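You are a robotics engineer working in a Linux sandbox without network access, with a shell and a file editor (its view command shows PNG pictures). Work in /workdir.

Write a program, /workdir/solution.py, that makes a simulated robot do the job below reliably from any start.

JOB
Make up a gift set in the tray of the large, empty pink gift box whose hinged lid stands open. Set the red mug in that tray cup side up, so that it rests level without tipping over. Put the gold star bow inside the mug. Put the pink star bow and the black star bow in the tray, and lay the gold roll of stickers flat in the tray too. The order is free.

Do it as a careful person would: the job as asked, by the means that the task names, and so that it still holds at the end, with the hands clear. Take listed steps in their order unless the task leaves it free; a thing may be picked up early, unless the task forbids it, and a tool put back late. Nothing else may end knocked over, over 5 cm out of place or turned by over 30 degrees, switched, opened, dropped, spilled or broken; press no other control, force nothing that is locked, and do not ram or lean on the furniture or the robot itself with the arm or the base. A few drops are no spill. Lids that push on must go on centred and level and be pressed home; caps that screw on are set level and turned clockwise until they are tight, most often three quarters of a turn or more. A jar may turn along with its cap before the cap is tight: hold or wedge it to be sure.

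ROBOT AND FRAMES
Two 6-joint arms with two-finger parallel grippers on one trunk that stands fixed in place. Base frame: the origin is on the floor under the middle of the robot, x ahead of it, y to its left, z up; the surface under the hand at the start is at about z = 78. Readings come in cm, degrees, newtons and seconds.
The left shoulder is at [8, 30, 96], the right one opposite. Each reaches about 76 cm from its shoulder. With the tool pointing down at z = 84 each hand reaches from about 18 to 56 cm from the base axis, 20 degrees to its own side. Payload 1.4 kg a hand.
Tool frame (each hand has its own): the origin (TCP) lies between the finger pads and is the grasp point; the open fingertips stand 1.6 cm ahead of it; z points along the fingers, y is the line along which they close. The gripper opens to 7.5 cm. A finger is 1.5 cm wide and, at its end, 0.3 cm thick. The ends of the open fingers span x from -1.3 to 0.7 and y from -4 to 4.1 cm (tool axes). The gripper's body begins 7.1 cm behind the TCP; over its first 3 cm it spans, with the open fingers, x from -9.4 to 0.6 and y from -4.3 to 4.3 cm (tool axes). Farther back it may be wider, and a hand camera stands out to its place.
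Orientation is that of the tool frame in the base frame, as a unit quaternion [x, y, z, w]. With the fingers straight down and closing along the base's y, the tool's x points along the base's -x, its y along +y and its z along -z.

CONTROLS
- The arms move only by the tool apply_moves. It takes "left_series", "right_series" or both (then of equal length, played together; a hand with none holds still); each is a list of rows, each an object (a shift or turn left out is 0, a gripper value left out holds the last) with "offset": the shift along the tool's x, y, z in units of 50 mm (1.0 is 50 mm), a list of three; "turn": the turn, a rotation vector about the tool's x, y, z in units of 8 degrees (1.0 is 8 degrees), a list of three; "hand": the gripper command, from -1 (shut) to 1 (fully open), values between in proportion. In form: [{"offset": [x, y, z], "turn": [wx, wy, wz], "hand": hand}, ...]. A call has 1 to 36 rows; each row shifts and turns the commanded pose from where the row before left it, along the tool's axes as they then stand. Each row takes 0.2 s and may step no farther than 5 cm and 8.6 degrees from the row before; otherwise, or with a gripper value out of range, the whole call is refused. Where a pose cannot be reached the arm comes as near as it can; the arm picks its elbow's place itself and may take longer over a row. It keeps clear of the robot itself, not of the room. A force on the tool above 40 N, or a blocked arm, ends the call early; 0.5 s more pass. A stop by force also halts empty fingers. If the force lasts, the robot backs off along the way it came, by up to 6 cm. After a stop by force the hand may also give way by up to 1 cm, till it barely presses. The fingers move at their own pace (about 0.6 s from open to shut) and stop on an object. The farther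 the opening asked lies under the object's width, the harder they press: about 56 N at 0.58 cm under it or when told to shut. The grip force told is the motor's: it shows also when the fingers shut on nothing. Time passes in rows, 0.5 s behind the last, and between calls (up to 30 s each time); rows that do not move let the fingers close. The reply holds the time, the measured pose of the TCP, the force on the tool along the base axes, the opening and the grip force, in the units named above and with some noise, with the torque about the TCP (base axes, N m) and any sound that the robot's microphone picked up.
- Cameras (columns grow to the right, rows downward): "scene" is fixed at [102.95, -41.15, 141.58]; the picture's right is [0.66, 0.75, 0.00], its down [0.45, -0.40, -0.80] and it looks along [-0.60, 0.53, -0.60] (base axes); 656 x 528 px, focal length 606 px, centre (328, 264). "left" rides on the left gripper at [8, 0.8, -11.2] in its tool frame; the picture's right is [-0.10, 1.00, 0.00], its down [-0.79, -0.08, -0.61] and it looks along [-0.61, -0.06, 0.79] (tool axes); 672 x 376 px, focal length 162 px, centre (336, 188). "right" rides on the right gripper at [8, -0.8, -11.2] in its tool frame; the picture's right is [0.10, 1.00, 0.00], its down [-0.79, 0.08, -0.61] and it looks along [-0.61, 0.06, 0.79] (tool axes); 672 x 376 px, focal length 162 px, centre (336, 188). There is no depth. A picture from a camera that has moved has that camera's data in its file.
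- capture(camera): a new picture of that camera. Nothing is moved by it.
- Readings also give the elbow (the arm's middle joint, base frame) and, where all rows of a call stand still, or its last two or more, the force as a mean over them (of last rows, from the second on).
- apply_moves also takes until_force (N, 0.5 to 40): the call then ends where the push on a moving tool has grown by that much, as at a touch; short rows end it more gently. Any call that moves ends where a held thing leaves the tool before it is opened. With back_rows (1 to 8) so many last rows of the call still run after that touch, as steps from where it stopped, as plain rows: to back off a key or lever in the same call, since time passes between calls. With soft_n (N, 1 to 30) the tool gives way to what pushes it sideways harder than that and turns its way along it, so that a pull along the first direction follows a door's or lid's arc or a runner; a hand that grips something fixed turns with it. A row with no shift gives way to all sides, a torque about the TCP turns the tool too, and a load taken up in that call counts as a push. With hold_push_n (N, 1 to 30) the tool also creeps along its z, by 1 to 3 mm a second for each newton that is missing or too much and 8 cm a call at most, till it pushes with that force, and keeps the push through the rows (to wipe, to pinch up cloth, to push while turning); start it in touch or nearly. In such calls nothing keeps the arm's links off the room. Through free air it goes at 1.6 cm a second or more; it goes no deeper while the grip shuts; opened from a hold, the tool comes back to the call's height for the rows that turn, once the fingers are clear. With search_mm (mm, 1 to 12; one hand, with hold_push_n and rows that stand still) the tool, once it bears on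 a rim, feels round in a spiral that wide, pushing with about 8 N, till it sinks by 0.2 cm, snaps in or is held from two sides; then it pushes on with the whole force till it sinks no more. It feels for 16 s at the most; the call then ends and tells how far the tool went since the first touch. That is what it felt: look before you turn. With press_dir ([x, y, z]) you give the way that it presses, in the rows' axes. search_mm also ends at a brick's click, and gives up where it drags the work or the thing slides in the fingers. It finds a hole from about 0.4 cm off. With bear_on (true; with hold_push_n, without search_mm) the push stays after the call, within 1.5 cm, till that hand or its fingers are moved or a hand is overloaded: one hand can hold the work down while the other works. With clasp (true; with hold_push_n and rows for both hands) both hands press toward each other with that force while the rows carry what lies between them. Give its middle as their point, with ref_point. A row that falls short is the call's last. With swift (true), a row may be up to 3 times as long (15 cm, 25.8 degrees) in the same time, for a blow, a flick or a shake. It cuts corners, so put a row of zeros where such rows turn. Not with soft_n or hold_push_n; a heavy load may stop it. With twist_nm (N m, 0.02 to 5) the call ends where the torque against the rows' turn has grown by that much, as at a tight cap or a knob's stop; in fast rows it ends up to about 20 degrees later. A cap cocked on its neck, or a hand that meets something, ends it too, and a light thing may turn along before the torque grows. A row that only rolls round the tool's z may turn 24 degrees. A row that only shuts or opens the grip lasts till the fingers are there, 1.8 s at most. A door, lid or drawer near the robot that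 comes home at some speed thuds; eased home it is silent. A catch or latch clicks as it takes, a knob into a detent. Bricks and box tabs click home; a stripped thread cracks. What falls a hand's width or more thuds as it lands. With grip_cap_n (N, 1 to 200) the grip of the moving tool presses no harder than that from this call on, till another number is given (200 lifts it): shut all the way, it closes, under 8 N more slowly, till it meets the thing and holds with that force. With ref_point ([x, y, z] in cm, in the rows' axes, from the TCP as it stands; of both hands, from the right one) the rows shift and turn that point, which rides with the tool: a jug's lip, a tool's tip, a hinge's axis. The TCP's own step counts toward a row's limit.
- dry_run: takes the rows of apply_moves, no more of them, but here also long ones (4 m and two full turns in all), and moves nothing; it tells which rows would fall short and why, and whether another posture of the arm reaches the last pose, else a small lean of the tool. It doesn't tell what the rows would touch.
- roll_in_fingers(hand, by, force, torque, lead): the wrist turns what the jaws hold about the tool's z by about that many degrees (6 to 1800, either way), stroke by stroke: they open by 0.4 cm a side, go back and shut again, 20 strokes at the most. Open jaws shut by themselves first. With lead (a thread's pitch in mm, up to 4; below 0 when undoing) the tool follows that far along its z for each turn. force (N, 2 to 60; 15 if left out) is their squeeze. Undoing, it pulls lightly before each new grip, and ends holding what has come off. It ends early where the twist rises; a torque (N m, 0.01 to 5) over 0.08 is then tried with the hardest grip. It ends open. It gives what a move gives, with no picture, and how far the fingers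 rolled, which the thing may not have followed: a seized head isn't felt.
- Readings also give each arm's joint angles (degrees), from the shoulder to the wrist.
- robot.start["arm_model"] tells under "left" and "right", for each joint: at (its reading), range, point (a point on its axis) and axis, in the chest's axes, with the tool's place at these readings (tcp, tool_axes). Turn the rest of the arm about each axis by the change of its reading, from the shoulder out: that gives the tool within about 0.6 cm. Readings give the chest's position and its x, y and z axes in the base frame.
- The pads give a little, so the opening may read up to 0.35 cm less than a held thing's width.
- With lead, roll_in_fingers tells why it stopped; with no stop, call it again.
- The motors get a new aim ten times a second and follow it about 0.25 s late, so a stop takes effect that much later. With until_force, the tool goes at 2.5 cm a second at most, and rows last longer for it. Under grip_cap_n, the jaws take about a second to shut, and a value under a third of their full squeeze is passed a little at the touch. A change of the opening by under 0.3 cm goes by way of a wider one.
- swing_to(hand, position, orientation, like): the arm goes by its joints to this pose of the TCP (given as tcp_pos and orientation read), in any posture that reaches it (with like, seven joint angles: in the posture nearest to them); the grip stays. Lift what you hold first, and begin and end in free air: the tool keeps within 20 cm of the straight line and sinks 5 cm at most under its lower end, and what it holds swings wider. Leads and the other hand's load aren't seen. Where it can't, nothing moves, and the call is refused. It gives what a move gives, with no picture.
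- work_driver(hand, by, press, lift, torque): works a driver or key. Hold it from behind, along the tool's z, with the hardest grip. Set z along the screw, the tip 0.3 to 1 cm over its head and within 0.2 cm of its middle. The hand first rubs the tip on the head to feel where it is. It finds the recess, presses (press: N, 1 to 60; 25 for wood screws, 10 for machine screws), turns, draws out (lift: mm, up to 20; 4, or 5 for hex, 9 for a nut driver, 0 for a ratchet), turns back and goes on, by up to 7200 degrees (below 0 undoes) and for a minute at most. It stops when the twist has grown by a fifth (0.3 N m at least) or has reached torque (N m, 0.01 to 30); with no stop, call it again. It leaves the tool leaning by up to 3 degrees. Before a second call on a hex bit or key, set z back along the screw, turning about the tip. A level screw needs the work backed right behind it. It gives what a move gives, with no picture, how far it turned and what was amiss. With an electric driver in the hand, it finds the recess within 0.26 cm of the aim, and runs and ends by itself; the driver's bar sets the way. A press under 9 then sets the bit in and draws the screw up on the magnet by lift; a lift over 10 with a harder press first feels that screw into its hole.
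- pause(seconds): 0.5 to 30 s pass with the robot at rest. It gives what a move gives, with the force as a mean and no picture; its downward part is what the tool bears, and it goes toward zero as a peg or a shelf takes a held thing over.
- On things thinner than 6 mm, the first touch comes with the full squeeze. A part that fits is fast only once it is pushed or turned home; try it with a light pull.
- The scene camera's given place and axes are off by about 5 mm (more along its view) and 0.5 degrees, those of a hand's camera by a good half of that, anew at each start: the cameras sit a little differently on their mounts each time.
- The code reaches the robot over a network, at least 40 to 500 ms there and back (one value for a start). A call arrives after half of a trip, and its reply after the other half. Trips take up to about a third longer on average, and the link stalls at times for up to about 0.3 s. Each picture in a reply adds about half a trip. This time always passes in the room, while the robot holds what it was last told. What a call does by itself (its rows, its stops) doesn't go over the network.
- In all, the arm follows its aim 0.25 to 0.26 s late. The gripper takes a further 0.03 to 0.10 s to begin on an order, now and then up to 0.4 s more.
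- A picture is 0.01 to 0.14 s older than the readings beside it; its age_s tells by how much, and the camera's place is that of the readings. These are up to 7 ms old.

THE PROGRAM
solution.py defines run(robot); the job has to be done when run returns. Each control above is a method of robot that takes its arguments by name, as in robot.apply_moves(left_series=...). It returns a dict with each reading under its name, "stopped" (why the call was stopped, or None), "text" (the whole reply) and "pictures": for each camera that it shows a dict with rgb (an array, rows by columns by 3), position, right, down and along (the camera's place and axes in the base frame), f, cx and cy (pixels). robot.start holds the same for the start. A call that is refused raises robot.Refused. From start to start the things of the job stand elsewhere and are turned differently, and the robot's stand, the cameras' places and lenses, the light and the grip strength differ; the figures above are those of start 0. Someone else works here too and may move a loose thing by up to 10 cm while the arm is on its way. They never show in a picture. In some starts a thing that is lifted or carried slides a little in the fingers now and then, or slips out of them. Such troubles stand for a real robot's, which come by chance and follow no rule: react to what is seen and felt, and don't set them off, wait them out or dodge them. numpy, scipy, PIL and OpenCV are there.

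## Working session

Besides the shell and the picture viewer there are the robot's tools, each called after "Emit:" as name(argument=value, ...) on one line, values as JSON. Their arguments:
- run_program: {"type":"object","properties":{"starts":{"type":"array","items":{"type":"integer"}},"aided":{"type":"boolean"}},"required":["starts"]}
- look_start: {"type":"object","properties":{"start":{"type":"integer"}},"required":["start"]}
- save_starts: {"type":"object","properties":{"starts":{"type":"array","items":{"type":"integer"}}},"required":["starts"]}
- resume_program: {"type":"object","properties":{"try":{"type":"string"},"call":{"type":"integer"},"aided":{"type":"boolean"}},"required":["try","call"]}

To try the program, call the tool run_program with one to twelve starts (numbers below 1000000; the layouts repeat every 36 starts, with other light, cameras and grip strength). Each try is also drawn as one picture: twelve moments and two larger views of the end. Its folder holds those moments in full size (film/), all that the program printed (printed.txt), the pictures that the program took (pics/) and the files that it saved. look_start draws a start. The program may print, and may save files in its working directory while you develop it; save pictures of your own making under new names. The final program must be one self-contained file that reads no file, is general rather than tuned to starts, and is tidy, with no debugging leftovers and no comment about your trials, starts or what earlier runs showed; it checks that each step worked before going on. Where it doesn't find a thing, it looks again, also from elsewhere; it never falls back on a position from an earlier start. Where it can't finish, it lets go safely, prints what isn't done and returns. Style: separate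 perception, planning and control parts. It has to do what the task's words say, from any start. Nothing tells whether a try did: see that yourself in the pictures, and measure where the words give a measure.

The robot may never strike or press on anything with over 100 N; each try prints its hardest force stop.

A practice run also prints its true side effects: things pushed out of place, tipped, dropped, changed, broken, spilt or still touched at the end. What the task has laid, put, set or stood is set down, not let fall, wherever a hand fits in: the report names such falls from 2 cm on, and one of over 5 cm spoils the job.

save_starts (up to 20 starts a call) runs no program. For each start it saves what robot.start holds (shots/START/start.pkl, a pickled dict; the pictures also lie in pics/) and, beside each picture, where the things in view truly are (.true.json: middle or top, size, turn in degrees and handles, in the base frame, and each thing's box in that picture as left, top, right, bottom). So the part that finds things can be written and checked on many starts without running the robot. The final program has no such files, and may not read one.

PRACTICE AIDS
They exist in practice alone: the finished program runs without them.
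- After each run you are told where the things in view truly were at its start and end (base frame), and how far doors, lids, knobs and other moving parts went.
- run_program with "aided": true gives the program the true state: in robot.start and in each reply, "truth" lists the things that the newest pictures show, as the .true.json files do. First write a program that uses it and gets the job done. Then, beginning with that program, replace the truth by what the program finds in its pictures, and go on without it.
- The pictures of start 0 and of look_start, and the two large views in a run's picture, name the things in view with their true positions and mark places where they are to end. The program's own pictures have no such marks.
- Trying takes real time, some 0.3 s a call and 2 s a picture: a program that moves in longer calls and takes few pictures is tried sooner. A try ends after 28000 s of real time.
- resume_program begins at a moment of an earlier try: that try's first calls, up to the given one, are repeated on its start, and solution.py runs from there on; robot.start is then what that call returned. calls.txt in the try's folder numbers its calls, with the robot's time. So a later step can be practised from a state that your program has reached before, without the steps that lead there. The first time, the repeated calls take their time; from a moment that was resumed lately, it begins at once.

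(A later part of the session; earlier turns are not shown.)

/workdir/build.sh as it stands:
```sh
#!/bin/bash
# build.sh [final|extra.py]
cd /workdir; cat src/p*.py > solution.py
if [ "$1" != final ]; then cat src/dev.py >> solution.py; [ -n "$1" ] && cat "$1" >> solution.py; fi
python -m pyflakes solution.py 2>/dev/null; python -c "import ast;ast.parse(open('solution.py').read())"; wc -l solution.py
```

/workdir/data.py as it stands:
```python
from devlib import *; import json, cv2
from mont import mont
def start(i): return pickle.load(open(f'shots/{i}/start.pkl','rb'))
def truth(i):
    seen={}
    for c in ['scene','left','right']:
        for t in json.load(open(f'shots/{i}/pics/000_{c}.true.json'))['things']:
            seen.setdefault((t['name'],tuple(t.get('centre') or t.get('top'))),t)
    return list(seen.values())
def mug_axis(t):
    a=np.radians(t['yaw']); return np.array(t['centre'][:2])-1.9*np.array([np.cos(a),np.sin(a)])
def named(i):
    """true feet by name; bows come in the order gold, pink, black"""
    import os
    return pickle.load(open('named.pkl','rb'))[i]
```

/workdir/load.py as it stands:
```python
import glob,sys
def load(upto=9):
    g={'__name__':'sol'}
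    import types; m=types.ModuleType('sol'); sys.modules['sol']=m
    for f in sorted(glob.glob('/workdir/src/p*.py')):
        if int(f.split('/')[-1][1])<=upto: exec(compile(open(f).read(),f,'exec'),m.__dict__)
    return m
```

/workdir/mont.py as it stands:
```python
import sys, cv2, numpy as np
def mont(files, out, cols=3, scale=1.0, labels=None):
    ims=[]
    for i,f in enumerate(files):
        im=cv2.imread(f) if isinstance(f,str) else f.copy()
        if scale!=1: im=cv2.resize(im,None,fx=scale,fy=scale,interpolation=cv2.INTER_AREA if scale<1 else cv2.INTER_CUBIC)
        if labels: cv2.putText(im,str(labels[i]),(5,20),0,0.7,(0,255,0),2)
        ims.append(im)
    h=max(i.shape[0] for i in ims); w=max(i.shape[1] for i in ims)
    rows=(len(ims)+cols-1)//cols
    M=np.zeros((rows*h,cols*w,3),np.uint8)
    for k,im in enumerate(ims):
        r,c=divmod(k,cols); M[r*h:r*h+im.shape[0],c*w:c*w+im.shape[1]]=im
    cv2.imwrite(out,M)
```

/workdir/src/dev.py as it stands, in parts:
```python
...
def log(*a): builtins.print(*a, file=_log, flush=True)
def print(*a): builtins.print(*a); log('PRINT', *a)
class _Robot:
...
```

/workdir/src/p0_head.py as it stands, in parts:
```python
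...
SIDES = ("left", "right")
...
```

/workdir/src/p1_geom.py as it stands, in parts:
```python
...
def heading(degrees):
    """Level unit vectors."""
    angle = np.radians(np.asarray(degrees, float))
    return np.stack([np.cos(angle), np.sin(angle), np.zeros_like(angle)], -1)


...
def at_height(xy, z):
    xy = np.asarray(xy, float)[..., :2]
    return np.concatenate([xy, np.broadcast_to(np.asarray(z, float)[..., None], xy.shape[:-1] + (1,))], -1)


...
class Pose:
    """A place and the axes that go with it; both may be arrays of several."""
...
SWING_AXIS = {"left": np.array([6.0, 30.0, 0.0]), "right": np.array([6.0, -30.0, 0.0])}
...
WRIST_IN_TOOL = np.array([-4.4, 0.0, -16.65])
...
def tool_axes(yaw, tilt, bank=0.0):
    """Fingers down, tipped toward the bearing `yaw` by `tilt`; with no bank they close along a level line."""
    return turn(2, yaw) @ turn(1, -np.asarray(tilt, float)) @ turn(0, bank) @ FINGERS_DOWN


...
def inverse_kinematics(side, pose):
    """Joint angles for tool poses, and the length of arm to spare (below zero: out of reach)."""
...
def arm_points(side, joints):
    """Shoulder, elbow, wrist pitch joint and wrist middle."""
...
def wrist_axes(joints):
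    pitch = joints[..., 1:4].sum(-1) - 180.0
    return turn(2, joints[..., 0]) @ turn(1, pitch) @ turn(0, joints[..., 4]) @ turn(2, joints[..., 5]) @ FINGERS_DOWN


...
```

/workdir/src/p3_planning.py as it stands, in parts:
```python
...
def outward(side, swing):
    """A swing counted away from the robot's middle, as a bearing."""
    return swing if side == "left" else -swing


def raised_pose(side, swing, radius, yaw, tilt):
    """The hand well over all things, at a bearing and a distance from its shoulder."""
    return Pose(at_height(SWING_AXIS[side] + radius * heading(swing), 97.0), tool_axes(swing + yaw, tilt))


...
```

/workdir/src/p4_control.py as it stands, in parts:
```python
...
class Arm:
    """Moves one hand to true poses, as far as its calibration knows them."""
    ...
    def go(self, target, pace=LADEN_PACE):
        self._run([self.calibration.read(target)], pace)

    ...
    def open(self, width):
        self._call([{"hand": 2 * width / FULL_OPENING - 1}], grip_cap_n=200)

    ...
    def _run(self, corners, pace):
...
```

Emit:
run_program(starts=[0,1,3], aided=true)

```text
start 0: the program ran to its end; ended at 1227 s after 862 calls; force stops 0; side effects: none; picture: runs/009_start0/film.png
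truly, at the start (base frame, cm): mug middle [60.0, 21.9, 82.7], turned 25.0 degrees; pink large magnetic gift box tray top [72.0, -9.0, 78.2], turned -92.0 degrees; star bow middle [40.2, 42.5, 78.9], turned 168.0 degrees; star bow middle [32.6, 16.4, 78.9], turned -68.0 degrees; star bow middle [30.4, 27.0, 78.9], turned 9.0 degrees; seal sticker roll middle [49.4, -18.6, 79.5], turned -152.0 degrees; cord offcut middle [41.9, -27.0, 78.2]; black rag middle [42.4, -3.0, 78.2]; ribbon spool middle [63.0, 59.0, 79.4], turned -164.0 degrees; large magnetic gift box middle [72.0, -9.0, 81.5], turned -92.0 degrees; gold magnetic gift box ribbon tab middle [80.8, 25.0, 79.3], turned to 0.0 degrees (shut -150.0, open 150.0)
truly, at the end (base frame, cm): mug middle [66.2, 2.0, 83.0], turned -41.0 degrees; pink large magnetic gift box tray top [71.9, -9.0, 78.2], turned -92.0 degrees; star bow middle [68.3, -19.8, 79.2], turned -138.0 degrees; star bow middle [63.4, -14.0, 79.2], turned -65.0 degrees; seal sticker roll middle [68.0, -7.8, 79.8], turned -167.0 degrees; cord offcut middle [41.9, -27.0, 78.2]; ribbon spool middle [63.0, 59.0, 79.4], turned -164.0 degrees; sliding gift box middle [61.0, 75.0, 80.2], turned -180.0 degrees
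truly, parts that move: gold magnetic gift box ribbon tab turns from -150 (shut) to 150 (open) degrees: 0 at the start, 0 to 0 on the way, 0 at the end; pink sliding gift box ribbon tab turns from -150 (shut) to 150 (open) degrees: -0 at the start, -0 to -0 on the way, -0 at the end; gold magnetic gift box lid turns from 0 (shut) to 125 (open) degrees: -0 at the start, -0 to -0 on the way, -0 at the end; pink sliding gift box drawer slides from 0 (shut) to 100 (open) mm: -0 at the start, -0 to -0 on the way, -0 at the end; pink large magnetic gift box lid turns from 0 (shut) to 125 (open) degrees: 125 at the start, 125 to 125 on the way, 125 at the end; pink large magnetic gift box ribbon tab turns from -150 (shut) to 150 (open) degrees: -124.6 at the start, -125.2 to -124.6 on the way, -125 at the end; pink magnetic gift box lid turns from 0 (shut) to 125 (open) degrees: -0 at the start, -0 to -0 on the way, -0 at the end; pink magnetic gift box ribbon tab turns from -150 (shut) to 150 (open) degrees: 0 at the start, 0 to 0 on the way, 0 at the end
Setback: the red mug met something on its way down
Setback: the fingers met something over the red mug
Setback: the place for the red mug keeps changing
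Setback: the fingers met something over the red mug
Setback: the fingers met something over the red mug
Setback: the red mug met something on its way down
Setback: the place for the red mug keeps changing
Setback: the place for the red mug keeps changing
Setback: the red mug met something on its way down
Setback: the fingers met something over the red mug
Setback: the fingers met something over the red mug
Setback: the fingers met something over the red mug
Setback: no place for the red mug
Setback: the place for the red mug keeps changing
Setback: the fingers met something over the red mug
Setback: no place for the red mug
Setback: the fingers met something over the red mug
Setback: no place for the red mug
Setback: the place for the red mug keeps changing
Setback: the red mug is not where it was
Setback: no place for the red mug
Setback: the place for the red mug keeps changing
Not done: black star bow

start 1: the program ran to its end; ended at 666 s after 391 calls; force stops 0; side effects: none; picture: runs/009_start1/film.png
truly, at the start (base frame, cm): mug middle [65.4, 11.2, 82.7], turned -117.0 degrees; pink large magnetic gift box tray top [67.0, -19.0, 78.2], turned -92.0 degrees; star bow middle [50.7, 9.7, 78.9], turned 58.0 degrees; star bow middle [37.8, 19.3, 78.9], turned -153.0 degrees; star bow middle [24.3, 23.2, 78.9], turned 90.0 degrees; seal sticker roll middle [32.5, -31.3, 79.5], turned 163.0 degrees; cord offcut middle [36.9, -37.0, 78.2]; black rag middle [37.4, -13.0, 78.2]; ribbon spool middle [58.0, 49.0, 79.4], turned -164.0 degrees; large magnetic gift box middle [67.0, -19.0, 81.5], turned -92.0 degrees; sliding gift box middle [56.0, 65.0, 80.2], turned -180.0 degrees; gold magnetic gift box ribbon tab middle [75.8, 15.0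, 79.3], turned to 0.0 degrees (shut -150.0, open 150.0); pink sliding gift box ribbon tab middle [78.4, 39.0, 80.3], turned to -0.0 degrees (shut -150.0, open 150.0); gold magnetic gift box lid middle [80.8, 15.0, 82.9], turned to -0.0 degrees (shut 0.0, open 125.0); pink magnetic gift box ribbon tab middle [68.3, 63.0, 79.6], turned to 0.0 degrees (shut -150.0, open 150.0)
truly, at the end (base frame, cm): mug middle [27.1, -42.4, 82.7], turned 79.0 degrees; pink large magnetic gift box tray top [67.0, -19.0, 78.2], turned -92.0 degrees; star bow middle [26.9, -44.2, 79.6], turned -99.0 degrees; star bow middle [72.1, -28.4, 79.2], turned 129.0 degrees; star bow middle [61.0, -28.1, 79.2], turned 66.0 degrees; seal sticker roll middle [63.0, -18.9, 79.8], turned 178.0 degrees; cord offcut middle [36.9, -37.0, 78.2]; sliding gift box middle [56.0, 65.0, 80.2], turned -180.0 degrees; ribbon spool middle [58.0, 49.0, 79.4], turned -164.0 degrees; smoothing block middle [56.0, 82.0, 79.1], turned -100.0 degrees; pink magnetic gift box ribbon tab middle [68.3, 63.0, 79.6], turned to 0.0 degrees (shut -150.0, open 150.0); black rag middle [37.4, -13.0, 78.2]
truly, parts that move: gold magnetic gift box ribbon tab turns from -150 (shut) to 150 (open) degrees: 0 at the start, 0 to 0 on the way, 0 at the end; pink sliding gift box ribbon tab turns from -150 (shut) to 150 (open) degrees: -0 at the start, -0 to -0 on the way, -0 at the end; gold magnetic gift box lid turns from 0 (shut) to 125 (open) degrees: -0 at the start, -0 to -0 on the way, -0 at the end; pink magnetic gift box ribbon tab turns from -150 (shut) to 150 (open) degrees: 0 at the start, 0 to 0 on the way, 0 at the end; pink sliding gift box drawer slides from 0 (shut) to 100 (open) mm: -0 at the start, -0 to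 -0 on the way, -0 at the end; pink large magnetic gift box lid turns from 0 (shut) to 125 (open) degrees: 125 at the start, 125 to 125 on the way, 125 at the end; pink large magnetic gift box ribbon tab turns from -150 (shut) to 150 (open) degrees: -124.6 at the start, -124.6 to -124.6 on the way, -124.6 at the end; pink magnetic gift box lid turns from 0 (shut) to 125 (open) degrees: -0 at the start, -0 to -0 on the way, -0 at the end
Setback: the pink star bow is not where it was
Setback: the black star bow is not where it was
Setback: the black star bow is not where it was
Setback: the black star bow is not where it was
Setback: the black star bow is not where it was
Setback: the place for the red mug keeps changing
Setback: the place for the red mug keeps changing
Setback: the red mug met something on its way down
Not done: black star bow, red mug

start 3: the program ran to its end; ended at 779 s after 547 calls; force stops 0; side effects: none; picture: runs/009_start3/film.png
truly, at the start (base frame, cm): mug middle [74.0, 13.6, 82.7], turned -168.0 degrees; pink large magnetic gift box tray top [77.0, -14.0, 78.2], turned -92.0 degrees; star bow middle [48.6, 20.0, 78.9], turned 79.0 degrees; star bow middle [49.0, 7.2, 78.9], turned -103.0 degrees; star bow middle [36.9, 20.1, 78.9], turned 146.0 degrees; seal sticker roll middle [43.4, -21.8, 79.5], turned 170.0 degrees; cord offcut middle [46.9, -32.0, 78.2]; black rag middle [47.4, -8.0, 78.2]; ribbon spool middle [68.0, 54.0, 79.4], turned -164.0 degrees; large magnetic gift box middle [77.0, -14.0, 81.5], turned -92.0 degrees
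truly, at the end (base frame, cm): mug middle [70.1, -6.8, 83.0], turned -13.0 degrees; pink large magnetic gift box tray top [75.7, -14.2, 78.2], turned -90.0 degrees; star bow middle [69.8, -20.7, 79.2], turned -133.0 degrees; star bow middle [73.3, -26.3, 79.2], turned 74.0 degrees; seal sticker roll middle [71.8, -13.0, 79.8], turned -145.0 degrees; cord offcut middle [46.9, -32.0, 78.2]; ribbon spool middle [68.0, 54.0, 79.4], turned -164.0 degrees; sliding gift box middle [66.0, 70.0, 80.2], turned -180.0 degrees
truly, parts that move: gold magnetic gift box lid turns from 0 (shut) to 125 (open) degrees: -0 at the start, -0 to -0 on the way, -0 at the end; gold magnetic gift box ribbon tab turns from -150 (shut) to 150 (open) degrees: 0 at the start, 0 to 0 on the way, 0 at the end; pink sliding gift box ribbon tab turns from -150 (shut) to 150 (open) degrees: -0 at the start, -0 to -0 on the way, -0 at the end; pink sliding gift box drawer slides from 0 (shut) to 100 (open) mm: -0 at the start, -0 to -0 on the way, -0 at the end; pink large magnetic gift box lid turns from 0 (shut) to 125 (open) degrees: 125 at the start, 125 to 125 on the way, 125 at the end; pink large magnetic gift box ribbon tab turns from -150 (shut) to 150 (open) degrees: -124.6 at the start, -125.5 to -124.6 on the way, -125.4 at the end
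Setback: the fingers met something over the red mug
Setback: the fingers met something over the red mug
Setback: the red mug met something on its way down
Setback: no place for the red mug
Setback: the fingers met something over the red mug
Setback: the fingers met something over the red mug
Setback: the fingers met something over the red mug
Setback: the fingers met something over the red mug
Setback: the fingers met something over the red mug
Setback: the fingers met something over the red mug
Setback: the fingers met something over the red mug
Setback: the fingers met something over the red mug
Setback: the fingers met something over the red mug
Setback: the fingers met something over the red mug
Setback: the fingers met something over the red mug
Setback: the fingers met something over the red mug
Setback: the fingers met something over the red mug
Setback: the place for the red mug keeps changing
Setback: the place for the red mug keeps changing
Setback: the fingers met something over the red mug
The gift set is made up.
```

```bash
cd /workdir && cat > lg.sh <<'EOF'
# usage: lg.sh run start from to [width]
awk -v a=$3 -v b=$4 '{ if (match($0,/\[[0-9]+\]/)) { n=substr($0,RSTART+1,RLENGTH-2)+0 } if (n>=a && n<=b) print }' runs/$1_start$2/log.txt | sed -E 's/ +/ /g; s/\[ /[/g; s/\. /  /g; s/\.\]/]/g; s/ +/ /g' | cut -c1-${5:-170}
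EOF
grep -nE "^(PICK|SET|PRINT|SEARCH|INSPECT|GOLD)" runs/009_start0/log.txt | cut -c1-130 | head -32; grep -E "^LOOK" runs/009_start0/log.txt | sed -E 's/ +/ /g' | cut -c1-200 | head -8
```

```text
8:PICK gold star bow left [21. 25.  0.] rim 0 -> red mug [58.41 21.9  87.5 ] cost 0.5
23:SET red mug [58.41 21.9  87.5 ]
45:PICK gold roll of stickers right [16. 40.  0.] rim 0 -> tray [68.25 -6.8  78.3 ] cost 1.4
64:SET tray [68.25 -6.8  78.3 ]
85:PICK pink star bow right [60. 30. -0.] rim 0 -> tray [ 68.6  -18.95  78.3 ] cost 1.0
107:SET tray [ 68.6  -18.95  78.3 ]
125:PICK black star bow right [68. 35.  0.] rim 0 -> tray [ 64.37 -13.09  79.6 ] cost 4.9
144:SET tray [ 64.37 -13.09  79.6 ]
160:PICK red mug left [-9. 55.  0.] rim -1 -> tray [66.31  2.61 78.3 ] cost 1.7
182:SET tray [66.31  2.61 78.3 ]
193:PRINT Setback: the red mug met something on its way down
196:SET table None
218:PICK red mug left [-62.  55.   0.] rim -1 -> tray [66.31  2.61 78.3 ] cost 1.6
233:PRINT Setback: the fingers met something over the red mug
237:PICK red mug left [-22.  55.  -0.] rim 1 -> tray [66.26  1.17 78.3 ] cost 2.5
267:SET tray [66.26  1.17 78.3 ]
279:PRINT Setback: the place for the red mug keeps changing
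281:SET table None
307:PICK red mug left [-49.  60.  -0.] rim -1 -> tray [69.31  2.5  78.3 ] cost 4.9
318:PRINT Setback: the fingers met something over the red mug
324:PICK red mug right [98. 70. -0.] rim 1 -> tray [ 77.7  -15.03  78.3 ] cost 5.2
337:PRINT Setback: the fingers met something over the red mug
342:PICK red mug right [58. 55.  0.] rim 1 -> tray [66.26  1.17 78.3 ] cost 2.3
365:SET tray [66.26  1.17 78.3 ]
378:PRINT Setback: the red mug met something on its way down
381:SET table None
410:PICK red mug left [-59.  55.  -0.] rim -1 -> tray [66.31  2.61 78.3 ] cost 1.7
436:SET tray [66.31  2.61 78.3 ]
448:PRINT Setback: the place for the red mug keeps changing
450:SET table None
478:PICK red mug left [23. 55.  0.] rim -1 -> tray [66.31  2.61 78.3 ] cost 1.7
499:SET tray [66.31  2.61 78.3 ]
LOOK [0] scene None | red mu[58.4 21.9] gold r[ 49.5 -17.7] pink s[33. 17.] black [31.2 27. ] h4
LOOK [0] left True twist [ 0.8 -1. 2.2] shift [-0.04 0.38 0.01] | red mu[58.4 21.9] gold r[ 49.5 -17.7] pink s[32.6 17.1] black [30.4 27.4] gold s[40.1 43.1] h4
LOOK [0] right True twist [1.8 2. 0.9] shift [ 0.32 0.51 -0.1 ] | red mu[58.4 21.9] gold r[ 49.5 -17.7] pink s[32.6 17.1] black [30.4 27.4] gold s[40.1 43.1] h3
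LOOK [4] left True twist [ 1. -1.3 1.9] shift [ 0.15 0.45 -0.2 ] | red mu[58.4 21.9] gold r[ 49.5 -17.7] pink s[32.6 17.1] black [30.4 27.4] gold s[40.1 43.4] h3
LOOK [6] left True twist [ 0.9 -1.4 1.7] shift [ 0.53 0.51 -0.25] | red mu[58.4 21.9] gold r[ 49.5 -17.7] pink s[32.6 17.1] black [30.4 27.4] gold s[40.5 43.5] h3
LOOK [15] left True twist [ 1.3 -0.9 2.1] shift [-0.01 0.94 -0.19] grip [0.37 0. 2.03] up [ 0. -0.01 1. ] | red mu[58.7 21.7] gold r[ 49.5 -17.7] pink s[32.6 17.1] black [30.4 27.4] h3
LOOK [17] left True twist [ 1.2 -0.8 2.1] shift [-0.02 0.99 -0.2 ] grip [0.37 0. 2.03] up [ 0.01 -0. 1. ] | red mu[58.7 21.8] gold r[ 49.5 -17.7] pink s[32.6 17.1] black [30.4 27.4] h3
LOOK [24] left True twist [ 1.3 -0.9 2. ] shift [-0.04 0.84 -0.27] | red mu[58.6 21.6] gold r[ 49.5 -17.7] pink s[32.6 17.1] black [30.4 27.4] h3
```

```bash
cd /workdir && sed -n '160,193p;218,233p;267,279p' runs/009_start0/log.txt | sed -E 's/ +/ /g; s/\[ /[/g; s/\. /  /g; s/\.\]/]/g; s/ +/ /g; s/\| .*//; s/ star.*//' | cut -c1-170
```

```text
PICK red mug left [-9 55 0] rim -1 -> tray [66.31 2.61 78.3 ] cost 1.7
 [123] t179.9 l rows 1 at [31.5 55.32 96.89] [45 19 -0] lag [0.04 -0.13 -0.11] F [1 0 0] w 3.18 g 0.1 
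 [124] t183.3 l rows 13 at [57 18.38 91.35] [-9 55 -0] lag [-0.38 0.32 -0.15] F [-6 2 -1] w 3.18 g 0.0 
LOOK [125] left True twist [1.4 -0.9 1.9] shift [0.12 0.91 -0.48] 
 truth mug[58.2 21.5 82.7]
 [126] t185.0 l rows 1 at [57.72 18.05 90.94] [-9 56 -0] lag [0.33 -0.06 0.73] F [2 -0 2] w 3.18 g 0.0 
LOOK [127] left True twist [1.4 -1 1.9] shift [0.2 0.92 -0.5 ] 
 truth mug[58.2 21.5 82.7]<tool [6.9 3.5 4.5]>
 [128] t186.6 l rows 1 at [57.12 18.23 89.86] [-9 55 0] lag [0.09 0.08 0.01] F [-0 1 2] w 3.18 g 0.1 
 [129] t187.4 l rows 1 at [57.14 18.23 89.89] [-9 55 0] lag [-0.2 0.18 -0.16] F [-4 1 0] w 3.18 g 0.0 
 [130] t188.2 l rows 1 at [57.59 18.04 90.52] [-9 55 0] lag [-0.03 0.1 0.28] F [-4 1 0] w 3.18 g 0.1 
 [131] t189.0 l rows 1 at [57.58 17.99 90.53] [-9 55 0] lag [0.12 -0.04 0.42] F [-2 1 1] w 3.18 g 0.1 
 [132] t189.8 l rows 1 at [57.58 18 89.88] [-9 55 0] lag [0.23 -0.13 0.77] F [0 -0 2] w 3.18 g 0.0 
 [133] t190.7 l rows 1 at [57.33 18.11 88.62] [-9 55 0] lag [0.09 -0.11 0.51] F [-0 0 2] w 3.18 g 0.0 
 [134] t191.5 l rows 1 at [57.46 18.12 87.68] [-9 55 0] lag [0.15 -0.1 0.57] F [-1 1 2] w 3.18 g 0.1 
 [135] t192.3 l rows 1 at [57.35 18.06 86.71] [-9 55 0] lag [0.04 -0.16 0.6 ] F [0 0 2] w 3.18 g 0.0 
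 [136] t193.1 l rows 1 at [57.47 18.22 86.62] [-9 55 0] lag [0.16 0 0.75] F [2 -2 2] w 3.18 g 0.0 
 [137] t193.9 l rows 1 at [57.54 18.05 86.53] [-9 56 0] lag [0.23 -0.1 0.82] F [-1 0 3] w 3.18 g 0.2 
 [138] t194.9 l rows 1 at [57.69 18.1 86.71] [-9 56 -0] lag [0.38 -0.05 1 ] F [-0 0 4] w 0.89 g 56.6 
 [139] t195.7 l rows 1 at [57.69 18.1 86.71] [-9 56 -0] lag [0.38 -0.05 1 ] F [-1 0 3] w 0.89 g 56.0 
 [140] t197.1 l rows 4 at [56.34 18.45 87.25] [-10 51 0] lag [-1.35 0.35 -3.26] F [1 -1 -7] w 0.86 g 55.4 
 [141] t198.1 l rows 2 at [56.81 18.04 91.5 ] [-9 55 -0] lag [-0.57 -0.03 -0 ] F [-1 0 -7] w 0.86 g 55.8 
SET tray [66.31 2.61 78.3 ]
LOOK [142] left True twist [1.6 -1.1 2 ] shift [0.15 0.93 -0.64] grip [7.13 3.41 5.22] up [-0.07 0.02 1 ] 
 truth mug[56.6 21.3 87.2]tilt1<tool [3.7 3.2 1.8]>
 [143] t202.4 l rows 12 at [63.62 0.27 97.63] [-45 50 2] lag [-0.35 0.4 1.75] F [-7 4 -3] w 0.86 g 56.1 
LOOK [144] left True twist [1.7 -0.7 1.9] shift [-0.1 1.22 -0.98] grip [7.1 3.41 5.25] up [-0.01 -0.02 1 ] 
 truth mug[65 3.5 93.3]tilt4<tool [3.5 3.2 1.9]>
 [145] t204.7 l rows 3 at [64.38 0.03 90.43] [-45 49 2] lag [0.1 0.31 1.35] F [10 -5 -2] w 0.86 g 55.9 
LOOK [146] left True twist [1.7 -0.8 1.8] shift [-0.05 1.12 -0.88] grip [7.08 3.42 5.27] up [-0.01 -0.02 1 ] 
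 truth mug[66.2 2.8 86.6]tilt5<tool [3.6 3.3 2 ]>
 [147] t206.5 l rows 1 at [64.36 -0.09 89.64] [-45 49 2] lag [0.26 0.43 1.18] F [-13 6 -5] w 0.86 g 56.1 
 [148] t207.5 l rows 1 at [64.34 -0.19 89.71] [-45 49 2] lag [0.31 0.52 1.53] F [-2 1 -3] w 0.86 g 56.1 
PRINT Setback: the red mug met something on its way down
PICK red mug left [-62 55 0] rim -1 -> tray [66.31 2.61 78.3 ] cost 1.6
 [166] t230.7 l rows 1 at [31.14 -23.59 92.13] [-69 52 8] lag [1.23 -0.37 0.69] F [2 -3 -1] w 3.15 g 0.0 
 [167] t231.6 l rows 1 at [31.07 -23.19 92.44] [-69 57 8] lag [1.16 -0.56 0.94] F [-1 -0 -1] w 3.15 g 0.1 
LOOK [168] left True twist [1.8 -0.7 1.5] shift [0.16 0.88 -1.05] 
 truth mug[33.1 -21.2 82.7]
 [169] t233.2 l rows 1 at [31.33 -23.29 92.06] [-68 58 8] lag [1.34 -0.65 1.85] F [0 -1 1] w 3.15 g 0.0 
LOOK [170] left True twist [1.7 -0.6 1.4] shift [0.31 0.82 -1.11] 
 truth mug[33.1 -21.2 82.7]
 [171] t235.1 l rows 2 at [30.35 -22.21 89.72] [-69 57 8] lag [1.68 -0.25 0.49] F [3 -6 0] w 3.15 g 0.0 
 [172] t235.9 l rows 1 at [29.93 -22.57 89.92] [-69 57 8] lag [1.51 -0.13 0.44] F [-1 4 -2] w 3.15 g 0.1 
 [173] t236.7 l rows 1 at [30.04 -22.79 90.38] [-69 58 8] lag [1.44 -0.22 0.76] F [-2 3 -2] w 3.15 g 0.2 
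LOOK [174] left True twist [1.7 -0.4 1.5] shift [0.56 0.96 -1.1 ] 
 truth mug[33.1 -21.2 82.7]<tool [6.8 2.5 4.2]>
 [175] t238.3 l rows 1 at [30.21 -22.68 90.44] [-69 58 8] lag [1.58 -0.21 0.97] F [-0 1 -1] w 3.15 g 0.1 
 [176] t239.4 l rows 1 at [30.34 -22.93 90.51] [-69 58 8] lag [1.71 -0.39 2.04] F [-2 5 -2] w 3.15 g 0.1 
PRINT Setback: the fingers met something over the red mug
SET tray [66.26 1.17 78.3 ]
LOOK [204] left True twist [1.6 -1.1 1.5] shift [0.27 1.04 -0.89] grip [6.89 -3.4 5.18] up [-0.07 -0.02 1 ] 
 truth mug[32.2 -20 86.3]tilt4<tool [3.4 -3.4 1.8]>
 [205] t271.2 l rows 21 at [65.67 6.8 95.91] [-3 48 -0] lag [-0.9 0.59 0.21] F [-8 3 -4] w 0.85 g 56.1 
LOOK [206] left True twist [1.4 -1.1 1.7] shift [-0.02 0.79 -0.76] grip [6.84 -3.42 5.22] up [0.01 0.01 1 ] 
 truth mug[64.3 3.2 92.2]tilt5<tool [3.5 -3.4 1.9]>
 [207] t274.1 l rows 5 at [64.99 6.89 95.07] [-4 46 0] lag [-0.96 0.41 -0.64] F [-7 3 -4] w 0.85 g 56.3 
LOOK [208] left True twist [2 -0.8 1.7] shift [-0.29 0.78 -0.89] grip [6.83 -3.43 5.28] up [0.05 -0.01 1 ] 
 truth mug[63.7 3.6 91.2]tilt8<tool [3.3 -3.4 2.1]>
 [209] t277.1 l rows 5 at [65.11 6.98 96.25] [-4 47 -0] lag [-0.67 0.41 0.51] F [-6 3 -3] w 0.85 g 56.2 
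LOOK [210] left True twist [1.5 -0.9 1.7] shift [-0.21 0.73 -0.6 ] grip [6.84 -3.42 5.24] up [0.02 0.01 1 ] 
 truth mug[64.1 3.8 92.5]tilt6<tool [3.6 -3.3 2.1]>
PRINT Setback: the place for the red mug keeps changing
```

```bash
cd /workdir && sed -n '193,218p' runs/009_start0/log.txt | sed -E 's/ +/ /g; s/\[ /[/g; s/\. /  /g; s/\.\]/]/g; s/ +/ /g; s/\| .*//; s/ star.*//' | grep -v truth | cut -c1-250; python - <<'EOF'
from data import *
s=start(0)
for j in s['arm_model']['left']['joints'] if isinstance(s['arm_model']['left'],dict) and 'joints' in s['arm_model']['left'] else [s['arm_model']['left']]: print(j)
EOF
grep -c "reach" runs/009_start*/log.txt; grep -m3 "reach" runs/009_start3/log.txt | cut -c1-300
```

```text
PRINT Setback: the red mug met something on its way down
RECOVER ['red mug'] set()
 [149] t208.6 l rows 2 at [64.4 -0.08 93.59] [-46 49 3] lag [0.06 0.11 2.09] F [-4 3 -3] w 0.86 g 56.1 
SET table None
LOOK [150] left True twist [1.7 -0.9 1.8] shift [-0.09 1.18 -0.85] grip [7.08 3.43 5.28] up [-0.03 -0.02 1 ] 
 [151] t215.2 l rows 22 at [30.69 -22.12 90.76] [-67 47 5] lag [0.48 1.02 -0.74] F [-4 12 -4] w 0.86 g 55.4 
LOOK [152] left True twist [2.2 -0.8 1.8] shift [0.16 1.34 -1.04] grip [7.1 3.4 5.23] up [-0.03 -0.08 1 ] 
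 [153] t217.3 l rows 1 at [31.23 -22.66 88.92] [-67 49 6] lag [1.03 0.43 0.14] F [0 2 -1] w 0.86 g 56.1 
LOOK [154] left True twist [1.9 -0.6 1.8] shift [0.35 1.12 -0.91] grip [7.09 3.41 5.23] up [-0.05 -0.03 1 ] 
 [155] t219.2 l rows 2 at [30.18 -23.04 88.31] [-67 49 6] lag [1.09 0.43 -0.49] F [3 -6 -1] w 0.86 g 56.2 
 [156] t220.0 l rows 1 at [30.17 -23.03 87.77] [-67 49 6] lag [1.08 0.44 -0.03] F [-2 9 -1] w 0.86 g 56.4 
 [157] t220.8 l rows 1 at [30.17 -23.14 86.86] [-67 49 6] lag [1.08 0.39 0.06] F [-1 1 -1] w 0.86 g 55.9 
 [158] t221.6 l rows 1 at [30.31 -23.22 86.7 ] [-67 50 6] lag [1.22 0.31 0.49] F [0 -2 0] w 0.86 g 55.9 
 [159] t222.4 l rows 1 at [30.41 -23.35 86.66] [-67 51 6] lag [1.39 0.11 0.88] F [-1 -1 0] w 0.86 g 56.3 
 [160] t223.3 l rows 1 at [30.51 -23.43 86.65] [-67 51 6] lag [1.63 -0.13 1.26] F [1 -3 1] w 0.86 g 56.0 
 [161] t224.3 l rows 1 at [30.64 -23.69 86.78] [-67 52 6] lag [1.76 -0.39 1.39] F [1 -2 -0] w 2.36 g 0.0 
 [162] t226.0 l rows 5 at [31.92 -23.96 91.18] [-73 54 13] lag [1.28 -0.27 0.6 ] F [1 -2 -1] w 2.36 g 0.0 
 [163] t227.0 l rows 1 at [31.41 -23.49 92.11] [-68 52 7] lag [1.21 -0.39 0.61] F [3 -8 -1] w 2.36 g 0.0 
LOOK [164] left True twist [1.9 -0.7 1.5] shift [0.06 1 -0.97] 
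LOOK [165] scene None 
PICK red mug left [-62 55 0] rim -1 -> tray [66.31 2.61 78.3 ] cost 1.6
{'at': [0.06, 26.61, 0.0, 93.3, 59.82, 90.32, -0.26], 'range': [[-148.0, 173.0], [-88.0, 118.0], [0.0, 0.0], [2.0, 175.0], [-88.0, 88.0], [2.0, 178.0], [-118.0, 118.0]], 'point': [[6.0, 30.0, -4.09], [8.0, 30.0, 0.0], [8.0, 30.0, 0.0], [19.83, 29.98, 23.6], [44.05, 29.95, 16.59], [48.04, 29.95, 9.21], [44.11, 29.98, 5.66]], 'axis': [[0.0, 0.0, -1.0], [0.0011, 1.0, 0.0], [0.0, 0.0, 0.0], [0.0011, 1.0, 0.0], [0.0011, 1.0, 0.0], [1.0, -0.0011, 0.0047], [-0.0047, -0.0056, 1.0]], 'slides': [False, False, False, False, False, False, False], 'tcp': [39.77, 30.08, -7.46], 'tool_axes': [[-1.0, 0.0056, -0.0047], [0.0056, 1.0, 0.0057], [0.0047, 0.0056, -1.0]]}
runs/009_start0/log.txt:1
runs/009_start1/log.txt:0
runs/009_start3/log.txt:1
  [520] t738.8 r rows 22 at [66.22 -4.13 98.14] [42. 53. -0.] lag [-0.19 -1.15  2.09] F [-7. -2. -3.] w 0.75 g 55.7  ('right hand out of reach, approached as far as the arm can', 'row 21 (row 21: the arm is stretched; short by 0.5 cm and 0.0 degrees)')
```

```bash
cd /workdir && cat > t_lag.py <<'EOF'
import re,glob,sys,numpy as np
from load import load
S=load(1); np.set_printoptions(suppress=True,linewidth=200,precision=2)
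rows=[]
for f in sum([glob.glob(f'runs/{r}*/log.txt') for r in sys.argv[1:]],[]):
    for l in open(f):
        m=re.match(r'  \[(\d+)\] t\S+ (\w) rows (\d+) at \[(.*?)\] \[(.*?)\] lag \[(.*?)\] F \[(.*?)\] w (\S+) g (\S+)',l)
        if not m: continue
        side='left' if m[2]=='l' else 'right'; p,a,lag,F=(np.array(m[k].split(),float) for k in (4,5,6,7))
        j,sp=S.inverse_kinematics(side,S.Pose(p,S.tool_axes(*a))); h=S.heading(j[0]); t=np.cross(S.UP,h)
        sg=1 if side=='left' else -1
        rows.append([sg,sg*j[0],sp,lag@h,sg*(lag@t),lag[2],a[2]*sg,float(m[8]),float(m[9]),p[2],a[1],F[2]])
R=np.array(rows)
for sg in (1,-1):
  for lo in range(-80,50,10):
    k=(R[:,0]==sg)&(R[:,1]>=lo)&(R[:,1]<lo+10)
    if k.sum()>2: print(sg,lo,k.sum(),'rad,tan,z,bank',R[k,3:7].mean(0),R[k,3:7].std(0))
for lo,hi in ((0,.5),(.5,1),(1,2),(2,4),(4,8),(8,30)):
  for mug in (0,1):
    k=(R[:,2]>=lo)&(R[:,2]<hi)&(((R[:,7]<1.5)&(R[:,8]>10))==mug)&(R[:,9]>(89 if mug else 81))
    if k.sum()>2: print('spare',lo,'mug',mug,k.sum(),'z lag',np.percentile(R[k,5],[0,5,50,95,100]),'Fz',np.percentile(R[k,11],[0,5,50,95,100]))
EOF
python t_lag.py 008 009
```

```text
1 -70 95 rad,tan,z,bank [0.02 0.27 0.03 1.38] [0.56 0.58 1.35 3.37]
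1 -60 84 rad,tan,z,bank [ 0.12  0.05 -0.23 -0.69] [0.73 0.38 1.32 3.52]
1 -50 10 rad,tan,z,bank [-0.63 -0.41 -0.76  0.4 ] [0.43 0.24 0.27 0.92]
1 -40 45 rad,tan,z,bank [0.49 0.02 0.28 2.67] [0.81 0.24 0.83 5.68]
1 -30 98 rad,tan,z,bank [-0.11 -0.08  0.07 -0.61] [0.64 0.34 1.14 2.76]
1 -20 128 rad,tan,z,bank [ 0.01 -0.12  0.3   0.38] [0.49 0.3  0.95 2.55]
1 -10 51 rad,tan,z,bank [ 0.17  0.12  0.41 -0.47] [0.49 0.19 0.88 2.67]
1 0 43 rad,tan,z,bank [-0.27 -0.18 -0.1  -1.67] [0.64 0.24 0.91 2.73]
1 10 55 rad,tan,z,bank [ 0.14 -0.54 -0.13 -3.18] [1.01 0.51 1.47 2.57]
1 20 39 rad,tan,z,bank [-0.21 -0.15  0.16 -0.77] [0.24 0.2  0.58 1.27]
1 40 39 rad,tan,z,bank [-0.12 -0.21 -0.2  -0.05] [0.54 0.27 0.71 3.34]
-1 -80 3 rad,tan,z,bank [0.07 0.08 0.53 0.  ] [0.16 0.05 0.06 0.  ]
-1 -70 110 rad,tan,z,bank [ 0.09  0.11  0.48 -0.35] [0.39 0.3  0.89 1.2 ]
-1 -60 131 rad,tan,z,bank [0.17 0.44 0.64 3.52] [0.39 0.46 1.02 4.92]
-1 -50 35 rad,tan,z,bank [-0.08  0.54  0.39  3.57] [0.41 0.48 0.66 3.38]
-1 -40 56 rad,tan,z,bank [0.46 0.46 0.71 5.25] [0.44 0.37 0.89 4.95]
-1 -30 94 rad,tan,z,bank [ 0.1  -0.14  0.02 -0.51] [0.73 0.41 1.22 2.52]
-1 -20 95 rad,tan,z,bank [0.01 0.03 0.28 0.28] [0.3  0.29 0.86 0.69]
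-1 -10 54 rad,tan,z,bank [ 0.02 -0.1   0.08  0.06] [0.18 0.14 0.7  0.23]
-1 0 23 rad,tan,z,bank [-0.    0.06  0.07 -0.26] [0.46 0.13 0.51 2.25]
-1 10 21 rad,tan,z,bank [ 1.09 -0.21  0.82  6.62] [0.68 0.19 0.93 3.34]
-1 20 21 rad,tan,z,bank [0.23 0.09 1.14 0.14] [0.32 0.13 0.99 0.47]
-1 40 59 rad,tan,z,bank [ 0.16 -0.17  0.37 -0.73] [0.42 0.22 0.88 1.26]
spare 0 mug 0 29 z lag [-1.65 -1.29  0.35  0.96  1.39] Fz [-3. -3.  0.  2.  3.]
spare 0 mug 1 11 z lag [-2.19 -2.05 -0.9   0.68  0.84] Fz [-7.  -6.5 -4.  -2.5 -2. ]
spare 0.5 mug 0 30 z lag [-1.9  -1.51  0.35  0.83  0.9 ] Fz [-4.   -3.55  0.    1.55  2.  ]
spare 0.5 mug 1 7 z lag [-1.26 -1.25  0.38  1.85  2.06] Fz [-6.  -5.7 -4.  -2.  -2. ]
spare 1 mug 0 56 z lag [-1.81 -1.42  0.36  1.11  1.82] Fz [-4. -3. -0.  2.  2.]
spare 1 mug 1 3 z lag [-0.41 -0.25  1.18  1.49  1.53] Fz [-5.  -4.8 -3.  -3.  -3. ]
spare 2 mug 0 147 z lag [-1.53 -1.04  0.44  2.41  3.06] Fz [-6. -5. -2.  2.  3.]
spare 2 mug 1 4 z lag [-1.99 -1.92 -1.46 -0.58 -0.43] Fz [-6.  -6.  -5.  -0.6  0. ]
spare 4 mug 0 88 z lag [-1.35 -1.18  0.32  2.16  4.56] Fz [-4. -3.  0.  2.  3.]
spare 4 mug 1 13 z lag [-1.77 -1.7  -1.03  1.41  1.6 ] Fz [-6.  -5.4 -3.   0.4  1. ]
spare 8 mug 0 482 z lag [-1.66 -0.78  0.33  1.92  3.55] Fz [-5. -3. -0.  3.  6.]
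spare 8 mug 1 21 z lag [-2.26 -1.69 -0.7   0.97  1.06] Fz [-7. -6. -4.  0.  0.]
```

```bash
cd /workdir && cat > /tmp/exp.py <<'EOF'

def fk(side, j):
    R = wrist_axes(j); w = arm_points(side, j)[-1]
    return Pose(w - R @ WRIST_IN_TOOL, R)
def run(robot):
    f = open('fric.txt', 'w'); rob = _Robot(robot)
    global _log
    _log = open('log.txt', 'w')
    for side in SIDES:
        arm = Arm(rob, side)
        for rad, tilt in ((38, 15), (62, 50)):
            P = Pose(at_height(SWING_AXIS[side] + rad * heading(outward(side, 20)), 99.0), tool_axes(outward(side, 20), tilt))
            arm.go(P, 4.0); q0 = inverse_kinematics(side, P)[0]
            d = np.array([2, 2, 2, 6, 6, 6.0])
            for s in (1, 0.5, 0, -0.25, -0.5, -0.75, -1, -0.5, 0, 0.25, .5, .75, 1):
                q = q0 + s * d * [1, -1, 1, -1, 1, 1]
                arm._run([fk(side, q)], 2.0)
                builtins.print(side, rad, s, (inverse_kinematics(side, arm.read)[0] - q).round(2), (inverse_kinematics(side, arm.read)[0] - q0).round(2), file=f)
        arm.go(raised_pose(side, outward(side, 45), 36, 0, 20), 4.0)
    f.close()
EOF
./build.sh /tmp/exp.py
```

```text
1955 solution.py
```

Emit:
run_program(starts=[0,3])

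```text
start 0: the program ran to its end; ended at 58 s after 58 calls; force stops 0; side effects: none; picture: runs/010_start0/film.png
truly, at the start (base frame, cm): mug middle [60.0, 21.9, 82.7], turned 25.0 degrees; pink large magnetic gift box tray top [72.0, -9.0, 78.2], turned -92.0 degrees; star bow middle [40.2, 42.5, 78.9], turned 168.0 degrees; star bow middle [32.6, 16.4, 78.9], turned -68.0 degrees; star bow middle [30.4, 27.0, 78.9], turned 9.0 degrees; seal sticker roll middle [49.4, -18.6, 79.5], turned -152.0 degrees; cord offcut middle [41.9, -27.0, 78.2]; black rag middle [42.4, -3.0, 78.2]; ribbon spool middle [63.0, 59.0, 79.4], turned -164.0 degrees; large magnetic gift box middle [72.0, -9.0, 81.5], turned -92.0 degrees; gold magnetic gift box ribbon tab middle [80.8, 25.0, 79.3], turned to 0.0 degrees (shut -150.0, open 150.0)
truly, at the end (base frame, cm): mug middle [60.0, 21.9, 82.7], turned 25.0 degrees; pink large magnetic gift box tray top [72.0, -9.0, 78.2], turned -92.0 degrees; star bow middle [40.2, 42.5, 78.9], turned 168.0 degrees; star bow middle [32.6, 16.4, 78.9], turned -68.0 degrees; star bow middle [30.4, 27.0, 78.9], turned 9.0 degrees; seal sticker roll middle [49.4, -18.6, 79.5], turned -152.0 degrees; cord offcut middle [41.9, -27.0, 78.2]; ribbon spool middle [63.0, 59.0, 79.4], turned -164.0 degrees; sliding gift box middle [61.0, 75.0, 80.2], turned -180.0 degrees
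truly, parts that move: gold magnetic gift box ribbon tab turns from -150 (shut) to 150 (open) degrees: 0 at the start, 0 to 0 on the way, 0 at the end; pink sliding gift box ribbon tab turns from -150 (shut) to 150 (open) degrees: -0 at the start, -0 to -0 on the way, -0 at the end; pink magnetic gift box ribbon tab turns from -150 (shut) to 150 (open) degrees: 0 at the start, 0 to 0 on the way, 0 at the end; pink magnetic gift box lid turns from 0 (shut) to 125 (open) degrees: -0 at the start, -0 to -0 on the way, -0 at the end; pink sliding gift box drawer slides from 0 (shut) to 100 (open) mm: -0 at the start, -0 to -0 on the way, -0 at the end

start 3: the program ran to its end; ended at 63 s after 58 calls; force stops 0; side effects: none; picture: runs/010_start3/film.png
truly, at the start (base frame, cm): mug middle [74.0, 13.6, 82.7], turned -168.0 degrees; pink large magnetic gift box tray top [77.0, -14.0, 78.2], turned -92.0 degrees; star bow middle [48.6, 20.0, 78.9], turned 79.0 degrees; star bow middle [49.0, 7.2, 78.9], turned -103.0 degrees; star bow middle [36.9, 20.1, 78.9], turned 146.0 degrees; seal sticker roll middle [43.4, -21.8, 79.5], turned 170.0 degrees; cord offcut middle [46.9, -32.0, 78.2]; black rag middle [47.4, -8.0, 78.2]; ribbon spool middle [68.0, 54.0, 79.4], turned -164.0 degrees; large magnetic gift box middle [77.0, -14.0, 81.5], turned -92.0 degrees
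truly, at the end (base frame, cm): mug middle [74.0, 13.6, 82.7], turned -168.0 degrees; pink large magnetic gift box tray top [77.0, -14.0, 78.2], turned -92.0 degrees; star bow middle [48.6, 20.0, 78.9], turned 79.0 degrees; star bow middle [49.0, 7.2, 78.9], turned -103.0 degrees; star bow middle [36.9, 20.1, 78.9], turned 146.0 degrees; seal sticker roll middle [43.4, -21.8, 79.5], turned 170.0 degrees; cord offcut middle [46.9, -32.0, 78.2]; ribbon spool middle [68.0, 54.0, 79.4], turned -164.0 degrees; sliding gift box middle [66.0, 70.0, 80.2], turned -180.0 degrees
truly, parts that move: pink magnetic gift box ribbon tab turns from -150 (shut) to 150 (open) degrees: 0 at the start, 0 to 0 on the way, 0 at the end; pink magnetic gift box lid turns from 0 (shut) to 125 (open) degrees: -0 at the start, -0 to -0 on the way, -0 at the end; pink sliding gift box ribbon tab turns from -150 (shut) to 150 (open) degrees: -0 at the start, -0 to -0 on the way, -0 at the end; pink sliding gift box drawer slides from 0 (shut) to 100 (open) mm: -0 at the start, -0 to -0 on the way, -0 at the end
```

```bash
cd /workdir && head -26 runs/010_start0/fric.txt | cut -d']' -f1; echo; tail -26 runs/010_start3/fric.txt | cut -d']' -f1
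```

```text
left 38 1 [ 0.01  0.46  0.3  -0.16 -0.29 -0.55
left 38 0.5 [ 0.52 -0.43  0.78 -0.62  0.32 -0.14
left 38 0 [ 0.44 -0.55  0.84 -0.62  0.17  0.11
left 38 -0.25 [ 0.17 -0.5   0.75 -0.59  0.59  0.37
left 38 -0.5 [ 0.24 -0.58  0.77 -0.49  0.11  0.04
left 38 -0.75 [ 0.34 -0.62  0.6  -0.4   0.02  0.18
left 38 -1 [ 0.27 -0.37  0.49 -0.23  0.28  0.06
left 38 -0.5 [-0.36  0.58  0.09 -0.13 -0.03 -0.08
left 38 0 [-0.36  0.75  0.01  0.05 -0.24 -0.  
left 38 0.25 [-0.46  0.68 -0.31  0.39  0.   -0.1 
left 38 0.5 [-0.31  0.54 -0.01  0.18 -0.34 -0.16
left 38 0.75 [-0.26  0.61 -0.06  0.25 -0.18 -0.43
left 38 1 [-0.14  0.75 -0.29  0.44 -0.56 -0.47
left 62 1 [-0.21  1.48 -0.74  0.58 -0.24 -0.19
left 62 0.5 [ 0.12  0.33  0.05 -0.33  0.61  0.29
left 62 0 [ 0.16 -0.45  0.02 -0.07  0.27  0.47
left 62 -0.25 [ 0.04 -0.95  0.64 -0.51  0.41  0.19
left 62 -0.5 [ 0.12 -0.5   0.16 -0.29  0.58  0.41
left 62 -0.75 [ 0.07 -0.1  -1.11  0.62  0.45  0.39
left 62 -1 [ 0.02 -0.63  0.48 -0.61  0.64  0.25
left 62 -0.5 [-0.35  0.54 -0.12  0.11 -0.03 -0.23
left 62 0 [-0.26  1.31 -1.26  1.27 -0.27 -0.41
left 62 0.25 [-0.18  0.96  0.17  0.01 -0.22 -0.13
left 62 0.5 [-0.17  1.17 -0.05  0.47 -0.51 -0.41
left 62 0.75 [-0.35  1.24 -0.8   0.95 -0.12 -0.14
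left 62 1 [-0.22  0.7   0.21  0.35 -0.23 -0.44

right 38 1 [-0.3   0.81 -0.52  0.47 -0.18 -0.07
right 38 0.5 [ 0.25 -0.26  0.08  0.15  0.21  0.46
right 38 0 [ 0.32 -0.31  0.24 -0.21 -0.02  0.05
right 38 -0.25 [ 0.13 -0.3   0.25 -0.26  0.47  0.51
right 38 -0.5 [ 0.29 -0.2   0.1  -0.09  0.16  0.33
right 38 -0.75 [ 0.31 -0.44  0.37 -0.42  0.1   0.33
right 38 -1 [ 0.28 -0.31  0.19 -0.16  0.24  0.54
right 38 -0.5 [-0.13  0.6  -0.49  0.34 -0.17 -0.05
right 38 0 [-0.24  0.81 -0.51  0.44 -0.18 -0.3 
right 38 0.25 [-0.21  0.96 -0.69  0.71 -0.1   0.03
right 38 0.5 [-0.06  0.6  -0.23  0.19 -0.41 -0.04
right 38 0.75 [-0.23  1.06 -0.68  0.72 -0.13 -0.22
right 38 1 [-0.22  0.46 -0.17  0.24 -0.14 -0.05
right 62 1 [-0.22  1.14 -0.49  0.7  -0.16 -0.23
right 62 0.5 [ 0.26  0.16  0.15 -0.5   0.34  0.31
right 62 0 [ 0.17 -0.46 -0.14 -0.09  0.41  0.4 
right 62 -0.25 [ 0.24 -0.2  -0.35  0.2   0.26  0.54
right 62 -0.5 [ 0.15 -0.35 -0.31 -0.05  0.26  0.18
right 62 -0.75 [ 0.13 -0.61 -0.05 -0.46  0.39  0.42
right 62 -1 [ 0.2  -0.63  0.4  -0.51  0.28  0.31
right 62 -0.5 [-0.17  0.44 -0.17  0.29 -0.39 -0.3 
right 62 0 [-0.15  1.19 -0.58  0.72 -0.49 -0.25
right 62 0.25 [-0.19  1.1  -0.27  0.42 -0.34 -0.28
right 62 0.5 [-0.21  1.2  -0.45  0.6  -0.04 -0.29
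right 62 0.75 [-0.14  0.8   0.52 -0.15 -0.34 -0.29
right 62 1 [-0.34  1.   -0.18  0.25  0.07 -0.27
```

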